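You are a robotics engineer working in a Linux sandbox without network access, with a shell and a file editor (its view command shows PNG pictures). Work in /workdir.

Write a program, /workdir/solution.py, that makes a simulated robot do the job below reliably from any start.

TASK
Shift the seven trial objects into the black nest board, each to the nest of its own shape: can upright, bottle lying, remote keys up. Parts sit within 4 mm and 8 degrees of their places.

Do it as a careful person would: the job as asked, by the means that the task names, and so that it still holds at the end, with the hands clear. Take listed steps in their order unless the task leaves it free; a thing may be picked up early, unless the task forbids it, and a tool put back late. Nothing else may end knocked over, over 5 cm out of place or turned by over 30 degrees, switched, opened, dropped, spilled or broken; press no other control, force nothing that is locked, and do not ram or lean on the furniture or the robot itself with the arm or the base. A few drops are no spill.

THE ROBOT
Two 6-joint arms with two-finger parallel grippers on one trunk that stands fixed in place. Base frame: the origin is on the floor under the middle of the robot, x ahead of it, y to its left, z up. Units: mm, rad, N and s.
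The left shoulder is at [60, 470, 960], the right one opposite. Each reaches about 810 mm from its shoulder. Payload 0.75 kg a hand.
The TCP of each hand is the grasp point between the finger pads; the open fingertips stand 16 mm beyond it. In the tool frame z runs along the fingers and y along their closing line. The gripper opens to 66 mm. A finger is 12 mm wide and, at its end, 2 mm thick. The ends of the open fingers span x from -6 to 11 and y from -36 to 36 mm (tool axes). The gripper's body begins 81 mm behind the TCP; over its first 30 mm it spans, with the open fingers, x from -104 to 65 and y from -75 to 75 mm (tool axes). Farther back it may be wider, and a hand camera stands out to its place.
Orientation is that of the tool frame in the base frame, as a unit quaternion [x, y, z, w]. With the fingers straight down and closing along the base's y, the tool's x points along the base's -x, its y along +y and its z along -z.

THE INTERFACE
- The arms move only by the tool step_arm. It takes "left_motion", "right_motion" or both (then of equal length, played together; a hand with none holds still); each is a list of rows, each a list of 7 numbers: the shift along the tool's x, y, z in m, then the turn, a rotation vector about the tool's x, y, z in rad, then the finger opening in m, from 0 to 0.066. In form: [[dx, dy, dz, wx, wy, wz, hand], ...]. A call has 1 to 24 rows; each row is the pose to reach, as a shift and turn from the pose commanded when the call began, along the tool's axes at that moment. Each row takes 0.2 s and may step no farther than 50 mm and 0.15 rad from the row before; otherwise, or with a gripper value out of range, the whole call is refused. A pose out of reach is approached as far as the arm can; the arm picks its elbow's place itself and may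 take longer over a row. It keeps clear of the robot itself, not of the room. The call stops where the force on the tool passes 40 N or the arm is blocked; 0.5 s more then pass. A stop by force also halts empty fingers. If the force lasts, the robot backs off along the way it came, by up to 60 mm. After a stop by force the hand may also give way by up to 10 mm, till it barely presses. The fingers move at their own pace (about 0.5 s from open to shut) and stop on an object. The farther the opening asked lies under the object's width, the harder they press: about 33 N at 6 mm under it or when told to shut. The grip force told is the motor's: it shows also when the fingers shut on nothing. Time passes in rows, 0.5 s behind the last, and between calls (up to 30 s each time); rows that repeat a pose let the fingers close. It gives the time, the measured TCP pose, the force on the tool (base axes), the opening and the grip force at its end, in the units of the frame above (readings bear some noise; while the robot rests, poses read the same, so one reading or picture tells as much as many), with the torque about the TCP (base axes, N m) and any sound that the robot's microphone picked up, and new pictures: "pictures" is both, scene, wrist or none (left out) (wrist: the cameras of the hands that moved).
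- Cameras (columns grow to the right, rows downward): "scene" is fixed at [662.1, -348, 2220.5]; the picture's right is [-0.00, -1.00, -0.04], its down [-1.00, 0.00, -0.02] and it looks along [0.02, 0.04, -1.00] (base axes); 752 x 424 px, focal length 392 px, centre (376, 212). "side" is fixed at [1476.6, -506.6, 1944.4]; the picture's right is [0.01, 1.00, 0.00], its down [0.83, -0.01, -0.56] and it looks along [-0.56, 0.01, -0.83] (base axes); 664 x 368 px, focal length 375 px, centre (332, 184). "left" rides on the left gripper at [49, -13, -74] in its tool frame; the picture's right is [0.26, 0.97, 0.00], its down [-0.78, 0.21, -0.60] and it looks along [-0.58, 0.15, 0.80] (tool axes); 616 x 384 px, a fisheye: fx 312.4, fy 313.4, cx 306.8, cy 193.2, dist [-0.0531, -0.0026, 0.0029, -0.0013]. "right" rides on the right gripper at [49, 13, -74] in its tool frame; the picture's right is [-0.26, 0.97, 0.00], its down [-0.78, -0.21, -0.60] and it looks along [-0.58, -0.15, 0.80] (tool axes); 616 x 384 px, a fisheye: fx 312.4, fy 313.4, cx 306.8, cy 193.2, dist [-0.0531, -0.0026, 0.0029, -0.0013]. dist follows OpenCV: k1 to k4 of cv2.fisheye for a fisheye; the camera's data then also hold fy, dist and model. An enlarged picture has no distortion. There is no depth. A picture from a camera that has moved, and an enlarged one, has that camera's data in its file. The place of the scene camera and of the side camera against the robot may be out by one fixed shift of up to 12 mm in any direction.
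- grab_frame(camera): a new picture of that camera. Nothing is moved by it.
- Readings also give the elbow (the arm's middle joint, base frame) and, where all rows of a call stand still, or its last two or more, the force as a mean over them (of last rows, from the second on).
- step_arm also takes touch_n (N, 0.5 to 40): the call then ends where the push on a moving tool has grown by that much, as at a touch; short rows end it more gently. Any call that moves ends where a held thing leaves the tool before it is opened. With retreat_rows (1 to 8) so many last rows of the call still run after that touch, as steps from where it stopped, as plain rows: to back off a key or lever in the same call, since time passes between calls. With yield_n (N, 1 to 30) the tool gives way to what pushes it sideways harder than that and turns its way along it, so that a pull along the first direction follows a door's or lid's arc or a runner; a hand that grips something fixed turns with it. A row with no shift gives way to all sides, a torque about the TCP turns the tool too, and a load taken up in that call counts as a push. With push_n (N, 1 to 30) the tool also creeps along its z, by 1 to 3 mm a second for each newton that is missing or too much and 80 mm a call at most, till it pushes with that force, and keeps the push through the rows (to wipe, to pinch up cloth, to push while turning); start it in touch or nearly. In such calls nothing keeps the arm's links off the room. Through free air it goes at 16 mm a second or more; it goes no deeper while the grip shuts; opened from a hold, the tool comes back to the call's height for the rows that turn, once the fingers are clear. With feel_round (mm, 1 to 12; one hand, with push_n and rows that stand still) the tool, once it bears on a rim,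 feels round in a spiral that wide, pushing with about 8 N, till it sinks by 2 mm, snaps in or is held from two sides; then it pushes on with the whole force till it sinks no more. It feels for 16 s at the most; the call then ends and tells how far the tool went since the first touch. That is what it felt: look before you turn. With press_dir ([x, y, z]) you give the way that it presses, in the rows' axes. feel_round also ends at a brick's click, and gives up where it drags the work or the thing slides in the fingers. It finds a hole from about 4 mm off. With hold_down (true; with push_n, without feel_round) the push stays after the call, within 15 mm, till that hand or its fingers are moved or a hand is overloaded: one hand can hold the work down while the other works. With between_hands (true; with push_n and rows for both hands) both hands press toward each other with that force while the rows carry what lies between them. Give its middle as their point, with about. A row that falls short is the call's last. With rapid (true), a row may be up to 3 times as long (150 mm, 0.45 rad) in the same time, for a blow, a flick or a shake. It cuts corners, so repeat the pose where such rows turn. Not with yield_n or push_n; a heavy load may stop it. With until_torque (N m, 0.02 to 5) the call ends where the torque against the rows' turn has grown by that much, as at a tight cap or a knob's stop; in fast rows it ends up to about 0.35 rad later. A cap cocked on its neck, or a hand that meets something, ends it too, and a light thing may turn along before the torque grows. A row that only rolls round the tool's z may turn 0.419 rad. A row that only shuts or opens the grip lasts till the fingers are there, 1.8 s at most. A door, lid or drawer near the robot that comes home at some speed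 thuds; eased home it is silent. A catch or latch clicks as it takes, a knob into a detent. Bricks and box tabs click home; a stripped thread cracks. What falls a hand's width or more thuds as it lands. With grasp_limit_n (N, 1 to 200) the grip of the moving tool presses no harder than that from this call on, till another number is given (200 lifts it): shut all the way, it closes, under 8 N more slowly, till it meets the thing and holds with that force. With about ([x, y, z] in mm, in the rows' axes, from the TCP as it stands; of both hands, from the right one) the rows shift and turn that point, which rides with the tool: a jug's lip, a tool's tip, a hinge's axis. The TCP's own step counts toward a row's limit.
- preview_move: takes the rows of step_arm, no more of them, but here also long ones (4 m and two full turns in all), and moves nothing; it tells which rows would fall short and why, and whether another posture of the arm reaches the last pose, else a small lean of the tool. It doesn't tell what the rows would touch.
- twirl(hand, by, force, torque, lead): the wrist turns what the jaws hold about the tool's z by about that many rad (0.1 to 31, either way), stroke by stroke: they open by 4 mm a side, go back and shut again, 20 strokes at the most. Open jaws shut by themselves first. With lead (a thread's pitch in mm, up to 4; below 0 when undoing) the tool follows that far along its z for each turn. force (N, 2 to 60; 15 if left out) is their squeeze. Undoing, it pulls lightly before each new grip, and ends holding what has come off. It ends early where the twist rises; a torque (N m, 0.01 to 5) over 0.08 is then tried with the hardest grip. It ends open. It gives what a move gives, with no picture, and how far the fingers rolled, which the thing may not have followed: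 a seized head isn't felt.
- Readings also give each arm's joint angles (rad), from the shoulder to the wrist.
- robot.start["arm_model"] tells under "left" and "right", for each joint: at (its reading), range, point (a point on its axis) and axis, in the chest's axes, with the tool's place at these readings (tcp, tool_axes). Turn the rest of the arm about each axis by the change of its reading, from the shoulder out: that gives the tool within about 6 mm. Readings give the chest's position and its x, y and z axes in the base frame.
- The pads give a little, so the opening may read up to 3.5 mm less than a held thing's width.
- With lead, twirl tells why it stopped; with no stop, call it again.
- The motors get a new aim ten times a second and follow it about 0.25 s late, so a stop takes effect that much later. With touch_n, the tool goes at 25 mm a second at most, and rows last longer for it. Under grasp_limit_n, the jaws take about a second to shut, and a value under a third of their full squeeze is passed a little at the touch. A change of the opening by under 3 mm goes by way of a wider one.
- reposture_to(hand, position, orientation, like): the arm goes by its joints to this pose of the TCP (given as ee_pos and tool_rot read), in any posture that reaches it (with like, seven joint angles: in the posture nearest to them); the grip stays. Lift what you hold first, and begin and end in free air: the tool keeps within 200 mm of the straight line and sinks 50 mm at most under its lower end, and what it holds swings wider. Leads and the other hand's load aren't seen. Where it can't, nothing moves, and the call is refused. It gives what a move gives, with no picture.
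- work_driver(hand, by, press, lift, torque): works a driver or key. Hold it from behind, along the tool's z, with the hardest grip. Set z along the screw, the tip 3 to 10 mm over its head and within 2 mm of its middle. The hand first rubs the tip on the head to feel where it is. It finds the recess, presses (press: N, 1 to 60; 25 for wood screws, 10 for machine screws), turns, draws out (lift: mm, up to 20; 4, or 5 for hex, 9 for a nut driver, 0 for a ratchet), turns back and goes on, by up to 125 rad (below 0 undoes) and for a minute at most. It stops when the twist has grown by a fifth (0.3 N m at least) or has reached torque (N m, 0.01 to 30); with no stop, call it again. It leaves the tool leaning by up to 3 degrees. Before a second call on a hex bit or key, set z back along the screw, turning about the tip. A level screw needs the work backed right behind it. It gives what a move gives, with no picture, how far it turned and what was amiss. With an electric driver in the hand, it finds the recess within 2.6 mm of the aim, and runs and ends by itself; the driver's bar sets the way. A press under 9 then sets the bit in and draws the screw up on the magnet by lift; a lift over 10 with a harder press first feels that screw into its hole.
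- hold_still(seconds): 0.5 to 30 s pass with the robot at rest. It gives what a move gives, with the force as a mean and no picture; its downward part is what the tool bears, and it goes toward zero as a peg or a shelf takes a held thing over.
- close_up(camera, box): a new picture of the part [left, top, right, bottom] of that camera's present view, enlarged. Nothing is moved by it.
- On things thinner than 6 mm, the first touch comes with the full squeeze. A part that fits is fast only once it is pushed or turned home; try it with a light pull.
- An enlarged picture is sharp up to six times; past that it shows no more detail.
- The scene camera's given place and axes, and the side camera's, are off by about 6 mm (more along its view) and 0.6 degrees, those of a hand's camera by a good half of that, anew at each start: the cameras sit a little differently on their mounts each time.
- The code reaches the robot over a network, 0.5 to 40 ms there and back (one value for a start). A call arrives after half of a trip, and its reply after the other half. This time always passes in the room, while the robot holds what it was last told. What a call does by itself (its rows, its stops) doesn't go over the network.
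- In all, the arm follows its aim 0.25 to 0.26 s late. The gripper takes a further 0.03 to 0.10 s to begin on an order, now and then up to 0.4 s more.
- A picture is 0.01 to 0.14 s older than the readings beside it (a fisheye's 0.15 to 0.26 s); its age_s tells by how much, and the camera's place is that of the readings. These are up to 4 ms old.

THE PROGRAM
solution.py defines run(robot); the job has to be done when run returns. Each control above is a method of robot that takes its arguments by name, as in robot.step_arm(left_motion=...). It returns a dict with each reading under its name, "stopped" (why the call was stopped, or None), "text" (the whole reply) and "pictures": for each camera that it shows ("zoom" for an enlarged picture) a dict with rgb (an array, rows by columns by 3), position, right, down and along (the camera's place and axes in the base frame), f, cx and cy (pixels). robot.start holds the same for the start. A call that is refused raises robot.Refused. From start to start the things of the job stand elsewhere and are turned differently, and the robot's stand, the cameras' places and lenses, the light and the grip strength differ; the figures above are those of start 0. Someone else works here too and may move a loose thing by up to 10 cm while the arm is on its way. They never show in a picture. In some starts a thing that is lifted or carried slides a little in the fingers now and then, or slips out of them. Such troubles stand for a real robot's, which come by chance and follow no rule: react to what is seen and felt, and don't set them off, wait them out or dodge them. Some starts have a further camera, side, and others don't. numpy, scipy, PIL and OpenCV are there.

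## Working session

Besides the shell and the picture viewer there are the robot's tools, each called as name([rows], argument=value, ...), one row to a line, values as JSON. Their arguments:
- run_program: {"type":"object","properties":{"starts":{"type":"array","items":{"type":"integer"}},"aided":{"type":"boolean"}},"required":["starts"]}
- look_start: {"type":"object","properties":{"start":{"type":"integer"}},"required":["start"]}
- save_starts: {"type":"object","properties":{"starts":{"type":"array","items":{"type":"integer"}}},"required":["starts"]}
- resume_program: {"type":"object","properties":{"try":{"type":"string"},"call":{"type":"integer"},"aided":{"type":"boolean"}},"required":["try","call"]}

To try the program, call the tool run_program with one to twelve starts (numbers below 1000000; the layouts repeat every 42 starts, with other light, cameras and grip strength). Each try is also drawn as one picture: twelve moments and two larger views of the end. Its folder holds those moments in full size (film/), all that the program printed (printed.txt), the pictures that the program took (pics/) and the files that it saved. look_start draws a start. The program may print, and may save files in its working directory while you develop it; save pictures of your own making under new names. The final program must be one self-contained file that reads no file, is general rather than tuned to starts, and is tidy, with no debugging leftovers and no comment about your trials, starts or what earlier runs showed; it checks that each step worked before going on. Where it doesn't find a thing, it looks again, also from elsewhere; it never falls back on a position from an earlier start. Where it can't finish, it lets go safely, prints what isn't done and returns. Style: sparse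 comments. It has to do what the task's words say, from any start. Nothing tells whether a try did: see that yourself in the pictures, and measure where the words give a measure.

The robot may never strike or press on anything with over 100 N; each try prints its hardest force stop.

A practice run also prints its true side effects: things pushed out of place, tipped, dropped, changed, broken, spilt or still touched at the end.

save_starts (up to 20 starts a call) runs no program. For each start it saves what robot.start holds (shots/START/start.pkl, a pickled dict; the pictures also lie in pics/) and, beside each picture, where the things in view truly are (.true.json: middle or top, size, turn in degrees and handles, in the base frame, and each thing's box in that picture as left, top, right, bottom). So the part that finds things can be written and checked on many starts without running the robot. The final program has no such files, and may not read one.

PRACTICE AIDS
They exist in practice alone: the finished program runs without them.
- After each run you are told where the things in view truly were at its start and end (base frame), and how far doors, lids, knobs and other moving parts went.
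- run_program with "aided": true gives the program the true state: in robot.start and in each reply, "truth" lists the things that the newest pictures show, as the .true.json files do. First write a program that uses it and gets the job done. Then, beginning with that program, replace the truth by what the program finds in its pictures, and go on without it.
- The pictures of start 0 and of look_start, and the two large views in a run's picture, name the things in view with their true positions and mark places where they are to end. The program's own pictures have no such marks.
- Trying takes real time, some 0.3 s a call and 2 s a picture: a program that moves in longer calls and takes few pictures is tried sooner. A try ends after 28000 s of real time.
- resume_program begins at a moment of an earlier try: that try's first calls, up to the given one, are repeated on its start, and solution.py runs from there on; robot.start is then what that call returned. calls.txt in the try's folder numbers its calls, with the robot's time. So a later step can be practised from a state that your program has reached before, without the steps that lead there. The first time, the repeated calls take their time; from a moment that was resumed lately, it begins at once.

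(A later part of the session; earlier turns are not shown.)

```bash
cd /workdir && ls && ls runs | tail -20 && wc -l src/* solution.py && cat build.py && cat n.sh
```

```text
arm_err.py
arm_err2.py
arm_obs.pkl
ba2.py
ba_board.py
ba_finger.py
ba_obj.py
ba_obj2.py
ba_objs.pkl
ba_views.pkl
board_params.pkl
build.py
collect1.py
dev.py
devlog.py
edit.py
kin.py
lag1.py
lag2.py
layouts.pkl
mont.py
mounts.pkl
n.sh
pics
plan_all.txt
plan_b.txt
r_held.py
r_states.py
rect.py
replay.py
runs
shots
show.py
show_obj.py
side_obj.py
solution.py
src
start0
survey.py
t1.py
t2.py
t3.py
t4.py
t5.py
t_find.py
t_plan.py
tune_obj.py
v
x_prec.py
007_start30
007_start37
007_start38
007_start4
007_start7
007_start9
008_start0
008_start4
009_start0
009_start4
010_start0
010_start4
011_start1
012_start2
013_start2
013_start36
013_start5
014_start2
014_start36
014_start5
   125 src/a_geometry.py
   188 src/b_vision.py
   195 src/c_shapes.py
   224 src/d_arm.py
   166 src/e_find.py
   184 src/f_plan.py
   219 src/g_table.py
   254 src/h_job.py
  1594 solution.py
  3149 total
import sys, glob, re
files=sorted(glob.glob('/workdir/src/[a-z]_*.py'))
extra=[a for a in sys.argv[1:] if a.endswith('.py')]
parts=[re.sub(r'^from [a-z]_\w+ import \*\n','',open(f).read(),flags=re.M).rstrip('\n') for f in files+extra]
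s='\n\n\n'.join(parts)+'\n'
if 'clean' in sys.argv: s=re.sub(r'^ *note\(.*\n','',s,flags=re.M)
else: s+='\n\n'+open('/workdir/devlog.py').read()
open('/workdir/solution.py','w').write(s); compile(s,'solution.py','exec'); print(len(s.splitlines()),'lines')
#!/bin/bash
# n.sh run [pattern]
tr -s ' ' < $(ls -d runs/$1* | head -1)/notes.txt | sed 's/\[ /[/g; s/-sided prism//; s/ block//; s/-0\. /0 /g; s/\. / /g; s/\.\]/]/g' | grep -E "${2:-.}" | cut -c1-${3:-130}
```

```bash
cd /workdir && cat src/a_geometry.py src/b_vision.py src/c_shapes.py
```

```text
"""Moves the seven trial objects into their nests in the black board.

Units are mm and rad. Poses are 4x4 matrices in the base frame.
"""
import copy
import functools
import itertools

import cv2
import numpy as np
from scipy.spatial import ConvexHull
from scipy.spatial.transform import Rotation

# ---------------------------------------------------------------- geometry

X, Y, Z = np.eye(3)
DEG = np.pi / 180


def spin(vector):
    return cv2.Rodrigues(np.array(vector, float))[0]


def turn_of(rot):
    return Rotation.from_matrix(rot).as_rotvec()


def rot_y(a):
    c, s = np.cos(a), np.sin(a)
    return np.array([[c, 0, s], [0, 1, 0], [-s, 0, c]])


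def rot_z(a):
    c, s = np.cos(a), np.sin(a)
    return np.array([[c, -s, 0], [s, c, 0], [0, 0, 1]])


def frame(pos=(0, 0, 0), rot=np.eye(3)):
    pose = np.eye(4)
    pose[:3, :3], pose[:3, 3] = rot, pos
    return pose


def inverse(pose):
    return frame(-pose[:3, :3].T @ pose[:3, 3], pose[:3, :3].T)


def place(pose, points):
    return np.asarray(points, float) @ pose[:3, :3].T + pose[:3, 3]


def shifted(pose, shift):
    return frame(pose[:3, 3] + shift, pose[:3, :3])


def twisted(pose, twist):
    return frame(pose[:3, 3] + twist[:3], spin(twist[3:]) @ pose[:3, :3])


def twist_to(start, end):
    return np.r_[end[:3, 3] - start[:3, 3], turn_of(end[:3, :3] @ start[:3, :3].T)]


def norm(v):
    return np.linalg.norm(v, axis=-1)


def angle(a, b):
    return np.arccos(np.clip(a @ b / (norm(a) * norm(b)), -1, 1))


def spread(*sigmas):
    return np.diag(np.square(np.array(sigmas, float)))


def ring(n, rx, ry=None, phase=0.0):
    a = phase + np.arange(n) * 2 * np.pi / n
    return np.c_[rx * np.cos(a), (ry or rx) * np.sin(a)]


def mirrored(half):
    """Counter-clockwise outline from its y > 0 half, listed from +x to -x."""
    half = np.array(half, float)
    return np.r_[half, half[::-1] * [1, -1]]


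def at_height(outline, *heights):
    return np.vstack([np.c_[outline, np.full(len(outline), z)] for z in heights])


def outward(outline):
    side = np.roll(outline, -1, 0) - outline
    return side[:, ::-1] * [1, -1] / norm(side)[:, None]


def grown(outline, by):
    after = outward(outline)
    before = np.roll(after, 1, 0)
    return outline + by * (after + before) / (1 + (after * before).sum(1))[:, None]


def beyond(outline, points):
    """How far 2D points lie outside a convex counter-clockwise outline."""
    normals = outward(outline)
    return (points @ normals.T - (normals * outline).sum(1)).max(-1)


class Solid:
    """A convex body."""

    def __init__(self, corners):
        self.corners = np.array(corners, float)
        self.planes = np.unique(ConvexHull(self.corners).equations.round(4), axis=0)

    def gap(self, pose, points):
        local = (points - pose[:3, 3]) @ pose[:3, :3]
        return (local @ self.planes[:, :3].T + self.planes[:, 3]).max(-1)

    def hides(self, pose, eye, points, margin):
        start = place(inverse(pose), eye)
        height = self.planes[:, :3] @ start + self.planes[:, 3] - margin
        rate = (points - eye) @ pose[:3, :3] @ self.planes[:, :3].T
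        t = -height / np.where(abs(rate) < 1e-9, 1e-9, rate)
        enter = np.where(rate < 0, t, 0).max(1, initial=0)
        return enter < np.where(rate >= 0, t, 1).min(1, initial=1)
from a_geometry import *
# ---------------------------------------------------------------- pictures

RED, ORANGE, YELLOW, GREEN, CYAN, PURPLE, DARK, BRIGHT, ANY = range(9)
HUES = {RED: (2, 15), ORANGE: (22, 13), YELLOW: (46, 17), GREEN: (136, 45), CYAN: (200, 28), PURPLE: (261, 35)}


def tints(rgb):
    """For each pixel, how much it is of each colour, and how dark or bright."""
    hsv = cv2.cvtColor(rgb.reshape(1, -1, 3), cv2.COLOR_RGB2HSV)[0]
    vivid = np.clip((hsv[:, 1] * hsv[:, 2] / (hsv[:, 2] + 0.06) - 0.12) / 0.17, 0, 1)
    layers = [vivid * np.clip((width - abs((hsv[:, 0] - hue + 180) % 360 - 180)) / (0.4 * width), 0, 1)
              for hue, width in HUES.values()]
    light = np.log(rgb.reshape(-1, 3).mean(1) + 0.08)
    return np.stack(layers + [-light, light], -1).reshape(rgb.shape[:-1] + (8,))


class View:
    """An undistorted picture, white-balanced on the table, with the camera's pose and what rides in front of it."""

    def __init__(self, picture, pose, screens=()):
        rgb = picture['rgb'].astype(np.float32) / 255
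        some = rgb[::5, ::5].reshape(-1, 3)
        pale = some[(some.min(1) > 0.72 * some.max(1)) & (some.max(1) > 0.5) & (some.max(1) < 0.98)]
        if len(pale) > 200:
            rgb /= np.median(pale / pale.mean(1, keepdims=True), 0)
        self.rgb = cv2.GaussianBlur(rgb, (0, 0), 0.7)
        self.f, self.middle = picture['f'], np.array([picture['cx'], picture['cy']]) - 0.5
        self.size = np.array(rgb.shape[1::-1])
        self.pose = self.prior = pose
        self.screens = screens
        self._layers = None

    def moved(self, pose, screens):
        view = copy.copy(self)
        view.pose = view.prior = pose
        view.screens = screens
        return view

    @property
    def eye(self):
        return self.pose[:3, 3]

    @property
    def layers(self):
        if self._layers is None:
            self._layers = tints(self.rgb)
        return self._layers

    def project(self, points):
        local = (points - self.eye) @ self.pose[:3, :3]
        return self.middle + self.f * local[..., :2] / np.maximum(local[..., 2:], 1.0)

    def ground(self, pixels, z):
        rays = np.c_[(pixels - self.middle) / self.f, np.ones(len(pixels))] @ self.pose[:3, :3].T
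        return self.eye + rays * ((z - self.eye[2]) / np.minimum(rays[:, 2], -1e-3))[:, None]

    def shows(self, pixels, margin=3):
        return ((pixels > margin) & (pixels < self.size - 1 - margin)).all(-1)

    def read(self, pixels):
        grid = pixels.reshape(len(pixels), -1, 2).astype(np.float32)
        return cv2.remap(self.rgb, grid, None, cv2.INTER_LINEAR, borderMode=cv2.BORDER_REPLICATE)

    def tint(self, points, kind):
        flat = self.project(points)
        return tints(self.read(flat))[:, 0, kind] * self.shows(flat)

    def blobs(self, colour, z):
        """Middles and areas of the patches of a colour, taken to lie at height z."""
        mask = cv2.morphologyEx((self.layers[..., colour] > 0.5).astype(np.uint8), cv2.MORPH_OPEN, np.ones((2, 2)))
        _, _, stats, middles = cv2.connectedComponentsWithStats(mask)
        points = self.ground(middles[1:], z)
        depth = (points - self.eye) @ self.pose[:3, 2]
        return points, stats[1:, 4] * (depth / self.f) ** 2 * depth / (self.eye[2] - z)

    def outline(self, corners, kind, step=6):
        """Points round the silhouette of a convex shape: place, outward normal in the picture, kind."""
        if ((corners - self.eye) @ self.pose[:3, 2]).min() < 8:
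            return np.zeros((0, 6))
        flat = self.project(corners)
        order = cv2.convexHull(flat.astype(np.float32), returnPoints=False)[:, 0]
        side = np.roll(flat[order], -1, 0) - flat[order]
        length = norm(side) + 1e-9
        ends = np.cumsum(length)
        count = int(np.clip(ends[-1] / step, min(32, ends[-1] / 2 + 4), 400))
        along = (np.arange(count) + 0.5) * ends[-1] / count
        k = np.searchsorted(ends, along)
        back = ((ends[k] - along) / length[k])[:, None]
        points = back * corners[order[k]] + (1 - back) * corners[np.roll(order, -1)[k]]
        return np.c_[points, side[k, ::-1] * [1, -1] / length[k, None], np.full(count, kind)]

    def within(self, corners, points, margin=0.0):
        hull = cv2.convexHull(self.project(corners).astype(np.float32))[:, 0].astype(float)
        return beyond(hull, self.project(points)) < -margin if len(hull) > 2 else np.zeros(len(points), bool)

    def edges(self, samples, reach):
        """For each outline point, the offset in pixels to the nearest fitting edge, and whether there is one."""
        pitch = max(1.0, reach / 14)
        half = int(np.ceil(reach / pitch)) + 3
        t = np.arange(-half, half + 1) * pitch
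        normal, kind = samples[:, 3:5], samples[:, 5].astype(int)
        line = self.project(samples[:, :3])[:, None] + t[:, None] * normal[:, None]
        aside = (normal[:, ::-1] * [1.5, -1.5])[:, None]
        rgb = (self.read(line) + self.read(line + aside) + self.read(line - aside)) / 3
        level = np.take_along_axis(tints(rgb), np.minimum(kind, BRIGHT)[:, None, None], 2)[..., 0]
        inside, outside = (level[:, 1:-5] + level[:, 2:-4]) / 2, (level[:, 4:-2] + level[:, 5:-1]) / 2
        slope = norm(rgb[:, 2:] - rgb[:, :-2])
        contrast = (slope / (norm(rgb[:, 1:-1]) + 0.15))[:, 2:-2] / 0.07
        coloured = np.maximum((inside - outside) / 0.3, inside * np.minimum(contrast, 1.3))
        step = np.select([kind[:, None] < DARK, kind[:, None] < ANY], [coloured, (inside - outside) / 0.13], contrast)
        step = step * self.shows(line[:, 3:-3])
        best = (np.sqrt(np.maximum(step, 0)) * np.exp(-0.7 * (t[3:-3] / reach) ** 2)).argmax(1)
        rows = np.arange(len(best))
        found = step[rows, best] > 1
        best = best + 1 + np.stack([slope[rows, best + k] for k in (1, 2, 3)]).argmax(0)
        a, b, c = (slope[rows, best + k] for k in (-1, 0, 1))
        return t[best + 1] + pitch * np.clip((c - a) / np.maximum(4 * b - 2 * a - 2 * c, 1e-6), -0.5, 0.5), found


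def camera_pose(picture):
    axes = np.column_stack([picture[k] for k in ('right', 'down', 'along')])
    return frame(picture['position'], spin(turn_of(axes)))


class Item:
    """A shape to be fitted to a picture: where it is expected, and how surely (None: fixed)."""

    def __init__(self, shape, pose, doubt=None):
        self.shape, self.prior, self.pose, self.doubt = shape, pose, pose, doubt
        self.seen, self.match, self.error = 0, 0.0, doubt


def visible(view, item, others):
    samples = item.shape.samples(view, item.pose)
    samples = samples[view.shows(view.project(samples[:, :3]))]
    screens = [(solid, view.pose @ pose) for solid, pose in view.screens]
    for solid, pose in screens + [(m.shape.solid, m.pose) for m in others if m is not item and m.shape.solid]:
        samples = samples[~solid.hides(pose, view.eye, samples[:, :3], 2.5)]
    return samples


def fit(view, items, reaches, doubt=None, others=()):
    """Moves the items, and the camera if it is in doubt, till their outlines lie on the picture's edges.

    Returns the covariance left in the camera's pose.
    """
    camera = Item(None, view.prior, doubt)
    camera.pose = view.pose
    free = [m for m in [camera] + items if m.doubt is not None]
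    slot = {id(m): slice(6 * k, 6 * k + 6) for k, m in enumerate(free)}
    prior = np.zeros((6 * len(free),) * 2)
    for m in free:
        prior[slot[id(m)], slot[id(m)]] = np.linalg.inv(m.doubt)
    for reach in reaches:
        rows, offsets, counts = [np.zeros((0, len(prior)))], [np.zeros(0)], []
        for item in items:
            samples = visible(view, item, [*items, *others])
            item.seen = len(samples)
            if item.seen:
                offset, found = view.edges(samples, reach)
                points, normal = samples[found, :3], samples[found, 3:5]
                local = (points - view.eye) @ view.pose[:3, :3]
                pull = np.c_[normal, -(normal * local[:, :2]).sum(1) / local[:, 2]] * view.f / local[:, 2:]
                pull = pull @ view.pose[:3, :3].T
                jac = np.zeros((len(points), len(prior)))
                for m, sign in ((camera, -1), (item, 1)):
                    if m.doubt is not None:
                        jac[:, slot[id(m)]] = sign * np.c_[pull, np.cross(points - m.pose[:3, 3], pull)]
                rows.append(jac)
                offsets.append(offset[found])
            counts.append(len(offsets[-1]) if item.seen else 0)
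        jac, offset = np.vstack(rows), np.concatenate(offsets)
        drift = np.concatenate([twist_to(m.pose, m.prior) for m in free] + [[]])
        change, noise = np.zeros(len(prior)), max(1.5, reach / 5)
        for scale in (reach, reach / 2, reach / 4, reach / 5):
            weight = 1 / (1 + ((offset - jac @ change) / max(scale, 1.2)) ** 2) ** 2 / noise ** 2
            info = prior + jac.T @ (jac * weight[:, None])
            change = np.linalg.solve(info, prior @ drift + jac.T @ (weight * offset))
        for m in free:
            m.pose = twisted(m.pose, change[slot[id(m)]])
        view.pose = camera.pose
    error = np.linalg.inv(info)
    for m in free:
        m.error = error[slot[id(m)], slot[id(m)]]
    for item, left in zip(items, np.split(offset - jac @ change, np.cumsum(counts))):
        item.match = (abs(left) < 0.6 * reaches[-1]).sum() / max(item.seen, 1)
    return camera.error
from b_vision import *
# ---------------------------------------------------------------- shapes

TABLE = 750.0
BOARD_TOP, NEST_FLOOR = 16.0, 6.0


def line_points(loop, outs, normals, others, kind, step=2.5):
    """Points along a closed 3D loop: place, tangent, outward way, the two faces' normals, kind."""
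    rows = []
    for a, b, out, n, m in zip(loop, np.roll(loop, -1, 0), *np.broadcast_arrays(outs, normals, others, loop)[:3]):
        count = max(1, round(norm(b - a) / step))
        rows += [np.r_[a + (b - a) * (k + 0.5) / count, (b - a) / norm(b - a), out, n, m, kind] for k in range(count)]
    return np.array(rows)


def disc(x, y, z, radius, kind):
    outline = ring(12, radius)
    return line_points(at_height(outline + [x, y], z), at_height(outward(outline), 0), Z, Z, kind)


def hoop(radius, z, out, slope, kind):
    """A circle round the z axis on a face whose normal rises by slope; its edge faces up or down the face."""
    outline = ring(40, radius)
    radial = at_height(outward(outline), 0)
    normal = np.cos(slope) * radial + np.sin(slope) * Z
    return line_points(at_height(outline, z), out * (np.cos(slope) * Z - np.sin(slope) * radial), normal, normal, kind)


def section(x, half, corner):
    """A rounded square across the x axis."""
    arcs = ring(24, corner, phase=np.pi / 24)
    return np.c_[np.full(24, x), arcs + np.sign(arcs) * (half - corner)]


def bevelled(outline, low, high, bevel):
    return np.r_[at_height(outline, low + bevel, high - bevel), at_height(grown(outline, -bevel), low, high)]


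def turns_about(axis, count):
    return [spin(axis * 2 * np.pi * k / count) for k in range(count)]


class Shape:
    """A trial object.

    parts: convex bodies seen by their silhouettes; lines: edges on its faces; mark: its colour, points that show
    it and the largest area of it; turns: rotations that leave it the same; rests: other ways it can lie; holds:
    closing axis, middle and cost of each way to grip it; depths: how far down the fingertips go; fair: the share
    of its edges that a picture must bear out.
    """

    def __init__(self, name, parts, lines, mark, turns, rests, holds, depths=(22, 14), fair=0.72):
        self.name, self.parts, self.lines = name, parts, np.vstack(lines)
        self.colour, self.core, self.area = mark
        self.solidly = name != 'can'
        self.turns = np.array([frame(rot=turn) for turn in turns])
        self.rests, self.holds, self.depths, self.fair = [np.eye(3)] + rests, holds, depths, fair
        self.solid = Solid(np.vstack([corners for corners, _ in parts]))
        self.corners = self.solid.corners

    @functools.lru_cache(None)
    def attitudes(self, tilt):
        """All different ways to lie, level or tilted by so much."""
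        step = 5 / norm(self.corners).max()
        leans = [spin(rot_z(a * np.pi / 2) @ X * tilt) for a in range(4 if tilt else 1)]
        found = np.zeros((0, 3, 3))
        for rest, lean, a in itertools.product(self.rests, leans, np.arange(0, 2 * np.pi, step)):
            rot = rot_z(a) @ lean @ rest
            if np.einsum('aij,bij->ab', found, rot @ self.turns[:, :3, :3]).max(initial=0) < 1 + 2 * np.cos(0.6 * step):
                found = np.concatenate([found, [rot]])
        return found

    def resting(self, point, rot):
        return frame(point - Z * (self.corners @ rot[2]).min(), rot)

    def width(self, axis, middle):
        tapers = self.name == 'remote' and abs(axis[1]) > 0.9
        return 32.3 + 0.085 * middle[0] if tapers else np.ptp(self.corners @ axis)

    def samples(self, view, pose):
        parts = [(place(pose, corners), kind) for corners, kind in self.parts]
        found = []
        for corners, kind in parts:
            rim = view.outline(corners, kind)
            for other, _ in parts:
                if other is not corners and len(rim):
                    rim = rim[~view.within(other, rim[:, :3], -1)]
            found.append(rim)
        lines = self.lines[::int(np.clip(1.7 * norm(pose[:3, 3] - view.eye) / view.f, 1, 3))]
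        points = place(pose, lines[:, :3])
        tangent, out, first, second = (lines[:, k:k + 3] @ pose[:3, :3].T for k in (3, 6, 9, 12))
        sight = (view.eye - points) / norm(view.eye - points)[:, None]
        facing = np.minimum((first * sight).sum(1), (second * sight).sum(1)) > 0.15
        flat = view.project(points)
        normal = (view.project(points + tangent) - flat)[:, ::-1] * [1, -1]
        facing &= norm(normal) > 0.2
        normal *= (np.sign((normal * (view.project(points + out) - flat)).sum(1)) / (norm(normal) + 1e-9))[:, None]
        return np.vstack(found + [np.c_[points, normal, lines[:, 15]][facing]])


def across(degrees, middle=(0, 0, 0), cost=0.0):
    return [(rot_z(a * DEG) @ X, rot_z(a * DEG) @ middle, cost) for a in degrees]


def block(name, colour, outline, height, turns, holds):
    sides = at_height(outward(outline), 0)
    lines = [line_points(at_height(grown(outline, -0.35), z * (height - 0.7) / 2), sides, sides, z * Z, ANY)
             for z in (1, -1)]
    if len(outline) < 8:
        for corner, a, b in zip(outline, sides, np.roll(sides, 1, 0)):
            lines.append(line_points(at_height(corner[None], 2 - height / 2, height / 2 - 2), a - b, a, b, ANY, 5.0))
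    widest = sides[np.argmin((sides[:, :2] * outline).sum(1))]
    core = 0.6 * at_height(outline, -height / 2, height / 2)
    turns = [turn @ flip for turn in turns for flip in turns_about(X, 2)]
    return Shape(name, [(bevelled(outline, -height / 2, height / 2, 0.7), colour)], lines, (colour, core, 6000),
                 turns, [spin(np.cross(widest, -Z) * np.pi / 2)], holds + [(Z, 0 * Z, 0.5)])


def can():
    profile = [(23, -44), (24.7, -36.5), (24.7, 29.3), (21.7, 38.1), (20.8, 42.4)]
    body = np.vstack([at_height(ring(32, radius), z) for radius, z in profile])
    lines = [hoop(19.9, 43.9, -1, np.pi / 2, DARK), hoop(21.7, 38.1, 1, 0.4, RED), hoop(24.7, 30, -1, 0.2, RED),
             hoop(24.7, 23.8, 1, 0, ANY), hoop(24.7, -28.3, -1, 0, RED)]
    return Shape('can', [(body, ANY)], lines, (RED, 30 * Z[None], 6000), turns_about(Z, 24), [rot_y(np.pi / 2)],
                 across(range(0, 180, 15)), (38,), 0.5)


def bottle():
    waist = section(0, 17.7, 6.2)
    body = np.vstack([section(-57.5, 15.3, 5.3), waist - 55.5 * X, waist + 16.4 * X, section(43, 7.9, 7.9)])
    cap = np.vstack([section(x, 11.4, 11.4) for x in (44.7, 57.3)])
    sides = np.c_[np.zeros(24), outward(waist[:, 1:])]
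    label = [line_points(waist + x * X, np.sign(x) * X, sides, sides, ANY) for x in (-29, 8.2)]
    core = np.vstack([section(x, 8, 8)[::6] for x in (-13, -3)])
    holds = [(axis, x * X, cost) for axis in (Y, Z) for x, cost in ((-8, 0), (6, 0.5), (-24, 0.5))]
    return Shape('bottle', [(body, ANY), (cap, ANY)], label, (CYAN, core, 9000), turns_about(X, 4), [], holds, fair=0.68)


def remote():
    keys = [disc(x, y, 10, 4, BRIGHT) for x in (15.5, 1.5, -12.5) for y in (-7, 7)] + [disc(33.8, 0, 10, 6, RED)]
    holds = [(Y, x * X, cost) for x, cost in ((2, 0), (18, 0.5), (-14, 0.5))]
    return Shape('remote', [(bevelled(REMOTE, -9.5, 8.3, 1.2), ANY)], keys, (RED, np.array([(33.8, 0, 10)]), 250),
                 [np.eye(3)], [], holds, (22,))


SQUARE, TRIANGLE, HEXAGON, OVAL = ring(4, 24.04, phase=np.pi / 4), ring(3, 23.55), ring(6, 20), ring(16, 27, 14)
BOTTLE, REMOTE = mirrored([(57.5, 12), (25.5, 18), (-57.5, 18)]), mirrored([(50, 12), (44, 18), (-50, 14)])
CUBE_TURNS = [turn @ roll for turn in turns_about(Z, 4) for roll in turns_about(np.ones(3) / 3 ** 0.5, 3)]
SHAPES = [
    can(), bottle(), remote(),
    block('cube', YELLOW, SQUARE, 34, CUBE_TURNS, across((0, 90))),
    block('three-sided prism', GREEN, TRIANGLE, 36, turns_about(Z, 3), across((0, 120, 240), 5.9 * X)),
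    block('six-sided prism', PURPLE, HEXAGON, 42, turns_about(Z, 6), across((30, 90, 150)) + across((0, 60, 120), cost=2)),
    block('oval block', ORANGE, OVAL, 30, turns_about(Z, 2), across((90,)) + across((0,), cost=3))]


class Board:
    """The nest board; its origin is on the table under its middle, its long side along y."""

    nests = {
        'can': (ring(32, 25), frame([-44, -116, NEST_FLOOR]), RED),
        'cube': (SQUARE, frame([-44, -52, NEST_FLOOR]), YELLOW),
        'three-sided prism': (TRIANGLE, frame([-49.9, 4, NEST_FLOOR]), GREEN),
        'six-sided prism': (HEXAGON, frame([-44, 60, NEST_FLOOR]), PURPLE),
        'oval block': (OVAL, frame([-44, 118, NEST_FLOOR]), ORANGE),
        'bottle': (BOTTLE, frame([50, 75, NEST_FLOOR], rot_z(-np.pi / 2)), CYAN),
        'remote': (REMOTE, frame([50, -75, NEST_FLOOR], rot_z(-np.pi / 2)), BRIGHT),
    }
    corners = at_height(np.vstack([ring(16, 5) + [x, y] for x in (-85, 85) for y in (-150, 150)]), 0, BOARD_TOP)
    solid, fair = Solid(corners), 0.55

    def __init__(self, only=None):
        nests = [self.nests[name] for name in only or self.nests]
        self.loops = [([place(pose, at_height(grown(outline, by), z)) for by, z in ((1, 0), (1, 7.8), (2.7, 9.9))], colour)
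                      for outline, pose, colour in nests]
        screws = [(at_height(ring(12, 3.3) + [x, y], 16.4), BRIGHT) for x in (-82, 82) for y in (-147, 147)]
        self.plain = [] if only else screws + [(self.corners, DARK)]

    def samples(self, view, pose):
        found = [np.zeros((0, 6))] + [view.outline(place(pose, corners), kind) for corners, kind in self.plain]
        for loops, colour in self.loops:
            loops = [place(pose, loop) for loop in loops]
            for loop in loops:
                rim = view.outline(loop, colour)
                if len(rim):
                    others = [view.within(other, rim[:, :3]) for other in loops if other is not loop]
                    found.append(rim[others[0] & others[1]])
            if len(rim):
                rim = rim[~view.within(loops[1], rim[:, :3], -3.5)]
                found.append(np.c_[rim[:, :5], np.full(len(rim), DARK)])
        return np.vstack(found)


BOARD = Board()
```

```bash
cd /workdir && cat src/d_arm.py src/e_find.py
```

```text
from c_shapes import *
# ---------------------------------------------------------------- arms

UPPER, BEND, FORE, HAND, STRETCH = 305.85, 0.196, 300.0, 199.8, 598.0
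MOUNTS = {'left': frame([48.6, -13, -74.5], spin([-0.5435, -0.4187, 1.2644])),
          'right': frame([48.5, 12.8, -74.5], spin([-0.448, -0.5827, 1.7594]))}
WRIST_BOX = [100, 0, 516, 260]
OPEN = 66.0
TIP, PAD = np.array([4.2, 0, 16]), np.array([4.2, 0, 9])
# Each joint rests within a dead band round its command: the band's middle and half width.
SAG = np.array([0, 23, 4, 0, 1, 0]) / 1000
SLACK = np.array([3.2, 20, 5, 2.7, 4.5, 4]) / 1000
STILL = np.array([1, 2.5, 2.5, 2, 2, 2.5]) / 1000
ARM_DOUBT = spread(0.02, 0.012, 0.015, 0.05, 0.05, 0.06, 15, 15, 3, 1.5, 1.5, 1.5, 0.003, 0.003, 0.003)
# Cuts through a finger: z, then its span in x and, from the gripping face outward, in y.
FINGER = np.array([(16, -0.8, 9.2, -0.1, 1.7), (-24, -14.7, 17.2, 3.7, 19.2), (-45, -27, 27, 4, 27), (-70, -29, 29, 4, 27)])


def finger_corners(opening, side, cuts=FINGER):
    return np.array([(x, side * (opening / 2 + y), cut[0]) for cut in cuts for x in cut[1:3] for y in cut[3:]])


class Fingertips:
    solid = None

    def __init__(self, opening):
        self.opening = opening

    def samples(self, view, pose):
        rims = np.vstack([view.outline(finger_corners(self.opening, side, FINGER[:2]), DARK, 4) for side in (1, -1)])
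        return rims[rims[:, 2] > -14]


class Stopped(Exception):
    """A motion ended early."""


class Arm:
    """An arm, moved in true poses: it learns how they differ from its readings and leads its joints' friction."""

    def __init__(self, robot, name):
        self.robot, self.name = robot, name
        self.side = 1 if name == 'left' else -1
        self.shoulder = np.array([60, 470 * self.side, 960.0])
        self.mount = MOUNTS[name]
        # Offsets of the six joints, of the shoulder's place, and of the tool on the wrist.
        self.error, self.doubt = np.zeros(15), ARM_DOUBT
        self.read(robot.start)
        self.aim, self.sag, self.way = self.q, SAG, np.zeros(6)
        self.opening, self.seen_at = OPEN, self.tool
        self.synced = self.calibrated = self.parked = False

    def read(self, reply):
        self.q = np.delete(reply[self.name + '_joint angles'], 2)
        self.width = reply[self.name + '_width']

    def forward(self, q):
        base = rot_z(-self.side * q[0])
        fore = base @ rot_y(q[1] + q[2])
        wrist = self.shoulder + UPPER * (base @ rot_y(q[1] + BEND))[:, 2] + FORE * fore[:, 2]
        rot = fore @ rot_z(-self.side * q[3]) @ rot_y(q[4]) @ rot_z(-self.side * q[5])
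        return frame(wrist + HAND * rot[:, 2], rot)

    def backward(self, poses):
        """Joint angles for one pose or many, drawn in where out of reach, and the wrist's distance."""
        x, y, z = np.moveaxis(poses[..., :3, 3] - HAND * poses[..., :3, 2] - self.shoulder, -1, 0)
        yaw, far = np.arctan2(y, x), np.sqrt(x * x + y * y + z * z)
        d = np.clip(far, 100, STRETCH)
        slope = np.arccos(np.clip(z / d, -1, 1))
        upper = slope - np.arccos((UPPER ** 2 + d * d - FORE ** 2) / (2 * UPPER * d)) - BEND
        pitch = slope + np.arccos((FORE ** 2 + d * d - UPPER ** 2) / (2 * FORE * d))
        along = np.stack([np.cos(yaw) * np.sin(pitch), np.sin(yaw) * np.sin(pitch), np.cos(pitch)], -1)
        aside = np.stack([-np.sin(yaw), np.cos(yaw), 0 * yaw], -1)
        m = np.stack([np.cross(aside, along), aside, along], -2) @ poses[..., :3, :3]
        roll, twist = np.arctan2(m[..., 1, 2], m[..., 0, 2]), np.arctan2(m[..., 2, 1], -m[..., 2, 0])
        bend = np.arccos(np.clip(m[..., 2, 2], -1, 1))
        return np.stack([-self.side * yaw, upper, pitch - upper, -self.side * roll, bend, -self.side * twist], -1), far

    def tool_at(self, q, error=None):
        error = self.error if error is None else error
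        return shifted(self.forward(q + error[:6]), error[6:9]) @ frame(error[9:12], spin(error[12:]))

    def joints_for(self, poses):
        poses = frame(-self.error[6:9]) @ poses @ inverse(frame(self.error[9:12], spin(self.error[12:])))
        q, far = self.backward(poses)
        return q - self.error[:6], far

    @property
    def tool(self):
        return self.tool_at(self.q)

    @property
    def located(self):
        return self.doubt[4, 4] < 0.02 ** 2

    # -- seeing

    def snap(self):
        """A picture whose pose is given in the tool's frame."""
        picture = self.robot.close_up(camera=self.name, box=WRIST_BOX)['pictures']['zoom']
        fingers = [(Solid(finger_corners(self.width, side)), inverse(self.mount)) for side in (1, -1)]
        return View(picture, self.mount, fingers)

    def placed(self, view, screens=()):
        """The same picture with its pose in the base frame."""
        fingers = [(Solid(finger_corners(self.width, side)), inverse(self.mount)) for side in (1, -1)]
        return view.moved(self.tool @ self.mount, fingers + list(screens))

    def find_mount(self, view):
        """Places the camera on the hand by the open fingertips in its picture."""
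        view = view.moved(MOUNTS[self.name], ())
        tips = Item(Fingertips(self.width), frame())
        fit(view, [tips], (36, 28, 20, 14, 9, 6, 4, 3), spread(3.5, 2.5, 3.5, 0.005, 0.005, 0.005))
        if tips.match > 0.6:
            self.mount = view.pose
        note('mount', self.name, tips.seen, tips.match, twist_to(MOUNTS[self.name], view.pose) * [1, 1, 1, 1 / DEG, 1 / DEG, 1 / DEG])
        return tips.match > 0.6

    def slopes(self):
        here = self.tool @ self.mount
        return np.column_stack([twist_to(here, self.tool_at(self.q, self.error + step) @ self.mount)
                                for step in np.eye(15) * 1e-4]) / 1e-4

    def camera_doubt(self):
        moved = twist_to(self.seen_at, self.tool)
        drift = 1 + min(norm(moved[:3]) + 100 * norm(moved[3:]), 300) / 75
        self.doubt = self.doubt + spread(*[0] * 6, 0.3, 0.3, 0.3, 0, 0, 0, 0.0008, 0.0008, 0.0008) * drift ** 2
        self.seen_at = self.tool
        slopes = self.slopes()
        return slopes @ self.doubt @ slopes.T

    def learn(self, camera, left):
        """Takes in where a picture shows the camera to be, and the covariance left in that."""
        prior = self.error
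        for _ in range(3):
            slopes = self.slopes()
            expected = slopes @ self.doubt @ slopes.T
            gain = self.doubt @ slopes.T @ np.linalg.inv(expected)
            self.error = prior + gain @ (twist_to(self.tool @ self.mount, camera) + slopes @ (self.error - prior))
        self.doubt = self.doubt - gain @ (expected - left) @ gain.T
        self.seen_at = self.tool

    # -- moving

    def play(self, aims):
        steps = []
        for a, b in zip([self.aim] + aims, aims):
            move = twist_to(self.forward(a), self.forward(b))
            count = int(max(norm(move[:3]) / 42, norm(move[3:]) / 0.13)) + 1
            steps += list(np.linspace(a, b, count + 1)[1:])
        for first in range(0, len(steps), 24):
            back = inverse(self.forward(self.aim))
            rows = [back @ self.forward(q) for q in steps[first:first + 24]]
            rows = [np.r_[row[:3, 3] / 1000, turn_of(row[:3, :3]), self.opening / 1000].tolist() for row in rows]
            reply = self.robot.step_arm(**{self.name + '_motion': rows})
            self.read(reply)
            self.aim = steps[first + len(rows) - 1]
            if reply['stopped']:
                self.aim, self.way, self.synced = self.q, np.zeros(6), False
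                raise Stopped(reply['stopped'])

    def follow(self, path):
        """Goes through joint angles, first taking up the slack of each joint that turns back."""
        self.parked = False
        aims, at, aim = [], self.q, self.aim
        if abs(path[-1] - at).max() > 0.4:
            self.sag = SAG
        for q in path:
            moving = abs(q - at) > STILL
            way = np.where(moving, np.sign(q - at), self.way)
            lead = way * SLACK - self.sag
            if (way != self.way).any():
                aims.append(np.where(way != self.way, at + lead - 0.15 * way * SLACK, aim))
            at, self.way = np.where(moving, q, at), way
            aim = np.where(moving, at + lead, aim)
            aims.append(aim)
        self.play(aims + [aim] * 2)
        self.sag = self.sag + np.clip(0.45 * moving * (self.q - at), -2 * SLACK, 2 * SLACK)

    def move(self, pose, step=20.0):
        """Goes straight to a pose near by."""
        start = self.tool
        twist = twist_to(start, pose)
        count = int(max(norm(twist[:3]) / step, norm(twist[3:]) / 0.1)) + 1
        self.follow([self.joints_for(twisted(start, twist * k / count))[0] for k in range(1, count + 1)])

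    def sweep(self, q):
        """Goes to far joint angles, all joints moving evenly."""
        far = norm(self.forward(q)[:3, 3] - self.forward(self.q)[:3, 3])
        self.follow(list(np.linspace(self.q, q, int(max(far / 25, abs(q - self.q).max() / 0.1)) + 2)[1:]))

    def rise(self, height):
        self.move(shifted(self.tool, height * Z), 12)

    def clear(self):
        """Rises above all that is on the table."""
        if self.tool[2, 3] < TABLE + 170:
            self.move(shifted(self.tool, (TABLE + 180 - self.tool[2, 3]) * Z))

    def set_opening(self, opening):
        self.opening = min(opening, OPEN)
        self.play([self.aim] * 3)

    def posture(self, q):
        """Goes by the joints through free air, after which the commanded pose is known exactly."""
        pose = self.forward(q)
        try:
            reply = self.robot.reposture_to(hand=self.name, position=pose[:3, 3].tolist(), like=np.insert(q, 2, 0).tolist(),
                                            orientation=Rotation.from_matrix(pose[:3, :3]).as_quat().tolist())
        except self.robot.Refused:
            self.sweep(q)
            return
        self.read(reply)
        self.aim, self.sag, self.way = q, SAG, np.zeros(6)
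        self.synced = not reply['stopped']
        if reply['stopped']:
            self.aim = self.q
            raise Stopped(reply['stopped'])

    def park(self):
        if not self.parked:
            self.clear()
            self.posture(self.backward(frame([270, 590 * self.side, 1010], rot_y(np.pi)))[0])
            self.parked = True
from d_arm import *
# ---------------------------------------------------------------- finding things

NEST_MARKS = [(pose[:3, 3], colour) for _, pose, colour in BOARD.nests.values() if colour != BRIGHT]
BARE_BOARD = np.array([(x, y, BOARD_TOP) for x in (5, 80) for y in range(-130, 131, 52)])
# Where the things may be, in the board's frame: beside the board, and on or round it.
AREAS = [np.array([(x0, y0), (x1, y0), (x1, y1), (x0, y1)], float)
         for x0, x1, y0, y1 in ((-150, 260, 125, 455), (-150, 140, -230, 180))]
# Height of the lowest point, tilts tried and handicap: on the table, and in or on something.
LIES = [(TABLE, (0,), 0.0), (TABLE + 8, (0, 0.4), 0.08)]
HELD_DOUBT = spread(4, 1.2, 4, 3 * DEG, 7 * DEG, 3 * DEG)


def flat_doubt(mm, degrees):
    return spread(mm, mm, 0.2, 0.003, 0.003, degrees * DEG)


def loose_doubt(mm, degrees):
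    return spread(mm, mm, mm, degrees * DEG, degrees * DEG, degrees * DEG)


def heading(v):
    return np.arctan2(v[1], v[0])


def reaches_for(view, point, *mm):
    return [max(2.4, r * view.f / norm(point - view.eye)) for r in mm]


def find_board(view, camera_doubt):
    """The board, by pairs of its coloured nests; the view's pose is corrected on it."""
    blobs = {}
    for _, colour in NEST_MARKS:
        points, areas = view.blobs(colour, TABLE + 10)
        blobs[colour] = points[(areas > 120) & (areas < 5000)][:25]
    guesses = []
    for (a, first), (b, second) in itertools.combinations(NEST_MARKS, 2):
        for p, q in itertools.product(blobs[first], blobs[second]):
            if norm(a - b) > 100 and abs(norm(p - q) / norm(a - b) - 1) < 0.12:
                rot = rot_z(heading(q - p) - heading(b - a))
                guesses.append(frame([*((p + q - rot @ (a + b)) / 2)[:2], TABLE], rot))

    def likeness(pose):
        dark = view.tint(place(pose, BARE_BOARD), DARK) > 0.6
        return sum(view.tint(place(pose, [point]), colour)[0] for point, colour in NEST_MARKS) + 3 * dark.mean()

    for pose in sorted(guesses, key=likeness, reverse=True)[:4]:
        board, view.pose = Item(BOARD, pose, flat_doubt(20, 6)), view.prior
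        left = fit(view, [board], reaches_for(view, pose[:3, 3], 14, 10, 6, 4, 3, 2, 1.5), camera_doubt)
        if board.match > 0.5 and board.seen > 100:
            return board.pose, left
    view.pose = view.prior
    return None, None


def agreement(view, item, others, reach):
    samples = visible(view, item, others)
    if len(samples) < 12:
        return 0.0
    offset, found = view.edges(samples, reach)
    return (found * np.exp(-(offset / reach) ** 2)).mean()


class Patch:
    """A coarse grid over part of a view that tells, for each cell, of edges in eight directions and of a colour."""

    HALF, SHIFT = 66, 18

    def __init__(self, view, point, colour):
        self.view, self.middle = view, view.project(point)
        self.pitch = max(1.0, 1.5 * view.f / ((point - view.eye) @ view.pose[:3, 2]))
        steps = np.arange(-3 * self.HALF - 1, 3 * self.HALF + 2) * self.pitch / 3
        rgb = view.read(self.middle + np.stack(np.meshgrid(steps, steps), -1))
        rgb = cv2.resize(rgb, (2 * self.HALF + 1,) * 2, interpolation=cv2.INTER_AREA)
        down, right = np.gradient(rgb / 0.05, axis=(0, 1)) / (norm(rgb)[..., None] + 0.15)
        total = np.hypot(norm(down), norm(right)) + 1e-6
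        maps = [norm(right * np.cos(a) + down * np.sin(a)) for a in np.arange(8) * np.pi / 8]
        maps = [cv2.dilate(np.minimum(m, 1) * (m / total) ** 6, np.ones((3, 3))) for m in maps]
        maps = [np.pad(cv2.GaussianBlur(m, (0, 0), 0.8), self.SHIFT) for m in maps + [tints(rgb)[..., colour]]]
        self.windows = np.lib.stride_tricks.sliding_window_view(np.float32(maps), (2 * self.SHIFT + 1,) * 2, (1, 2))

    def mean(self, layers, points):
        x, y = np.clip((self.view.project(points) - self.middle) / self.pitch + self.HALF + 0.5, 0, 2 * self.HALF).astype(int).T
        return self.windows[layers, y, x].mean(0)

    def slide(self, shape, pose, others):
        """How well a shape can be made to suit the patch by a level shift, and its pose then."""
        samples = visible(self.view, Item(shape, pose), others)
        if len(samples) < 15:
            return 0.0, pose
        samples = samples[::len(samples) // 100 + 1]
        directions = np.round(np.arctan2(samples[:, 4], samples[:, 3]) * 8 / np.pi).astype(int) % 8
        score = self.mean(directions, samples[:, :3]) + 0.3 * shape.solidly * self.mean(8, place(pose, shape.core))
        shift = (np.array(np.unravel_index(score.argmax(), score.shape)[::-1]) - self.SHIFT) * self.pitch
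        return score.max(), frame(self.view.ground(self.view.project(pose[None, :3, 3]) + shift, pose[2, 3])[0], pose[:3, :3])


def merit(view, item):
    """The share of a fitted shape's edges that the picture bears out, less if it has the wrong colour."""
    core = place(item.pose, item.shape.core)
    core = core[view.shows(view.project(core))]
    colour = view.tint(core, item.shape.colour).mean() if item.shape.solidly and len(core) else 1
    return item.match * min(1, 0.3 + colour) * min(1, item.seen / 25)


def fit_round(view, shape, pixel, floor, tilts, others):
    """The best fit of a shape whose colour shows at a pixel and whose lowest point is at about a given height."""
    patch, guesses = Patch(view, view.ground(pixel, floor + 25)[0], shape.colour), []
    for rot in np.vstack([shape.attitudes(tilt) for tilt in tilts]):
        pose = shape.resting(floor * Z, rot)
        mark = place(pose, shape.core.mean(0))
        guesses.append(patch.slide(shape, shifted(pose, view.ground(pixel, mark[2])[0] - mark), others))
    guesses.sort(key=lambda guess: -guess[0])
    doubt = flat_doubt(8, 12) if floor == TABLE else loose_doubt(6, 12)
    chosen = [Item(shape, pose, doubt) for _, pose in guesses[:4 * len(tilts)]]
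    for item in chosen:
        fit(view, [item], reaches_for(view, item.pose[:3, 3], 5, 4, 3, 2, 1.3, 0.9), others=others)
    return max(chosen, key=lambda item: merit(view, item))


def find_shape(view, shape, board, others, askew=True):
    """The best fit of a shape round the patches of its colour, on the table or else askew, or None."""
    points, areas = view.blobs(shape.colour, place(shape.resting(TABLE * Z, np.eye(3)), shape.core.mean(0))[2])
    inside = np.min([beyond(area, place(inverse(board), points)[:, :2]) for area in AREAS], 0) < 0
    likely = inside & (areas > 25) & (areas < shape.area)
    pixels = [view.project(point[None]) for point in points[likely][np.argsort(-areas[likely])[:6]]]
    nests = [(place(board, pose[:3, 3]), agreement(view, Item(Board([name]), board), others[1:], 3))
             for name, (_, pose, colour) in BOARD.nests.items() if colour == shape.colour]
    best, bar = None, shape.fair
    for (floor, tilts, handicap), pixel in itertools.product(LIES[:1 + askew], pixels):
        empty = max([looks for nest, looks in nests if norm(view.ground(pixel, nest[2] + 5) - nest) < 16], default=0)
        if max(bar + handicap, empty) < shape.fair + 0.2:
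            item = fit_round(view, shape, pixel, floor, tilts, others)
            sunk = BOARD.solid.gap(board, place(item.pose, shape.corners)).min() < -4 and floor == TABLE
            if merit(view, item) > max(bar + handicap, empty) and not sunk:
                best, bar = item, merit(view, item) - handicap
    return best


def fit_held(view, held, usual, down, others=()):
    """Where a held shape sits in the tool's frame: as before, unless a slid or swung pose suits clearly better."""
    fit(view, [held], (4, 3), others=others)
    best, bar = held, max(held.match + 0.06, (usual - 0.12) * (held.match > 0.5 * usual))
    starts = [(shifted(held.prior, slide * down), reach) for slide, reach in ((0, 7), (4, 7), (8, 12), (0, 14), (0, 28))]
    starts += [(frame(PAD, rot_y(swing * DEG)) @ frame(-PAD) @ held.prior, 28) for swing in (12, -12, 25, -25, 45, -45)]
    for start, reach in starts:
        if best.match < usual - 0.06:
            item = Item(held.shape, start, HELD_DOUBT)
            fit(view, [item], np.geomspace(reach, 3, 7), others=others)
            if item.match > bar and item.seen > 0.5 * held.seen:
                best, bar = item, item.match
    return best


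def aim_roughly(view, marks):
    """Turns the view's camera till the coloured marks fall on their colours."""
    sweep = np.arange(-10, 10.1, 1.0) * DEG
    turns = Rotation.from_rotvec(list(itertools.product(sweep, sweep, sweep[::4]))).as_matrix()
    layers = cv2.GaussianBlur(view.layers[..., :4], (0, 0), 4), cv2.GaussianBlur(view.layers[..., 4:], (0, 0), 4)
    layers, scores = np.dstack(layers), np.zeros(len(turns))
    for point, colour in marks:
        local = (point - view.eye) @ view.pose[:3, :3] @ turns
        flat = view.middle + view.f * local[:, :2] / np.maximum(local[:, 2:], 1)
        inside = view.shows(flat)
        scores[inside] += layers[flat[inside, 1].astype(int), flat[inside, 0].astype(int), colour]
    view.pose = view.pose @ frame(rot=turns[(scores - 2 * (3 - np.trace(turns, axis1=1, axis2=2))).argmax()])
```

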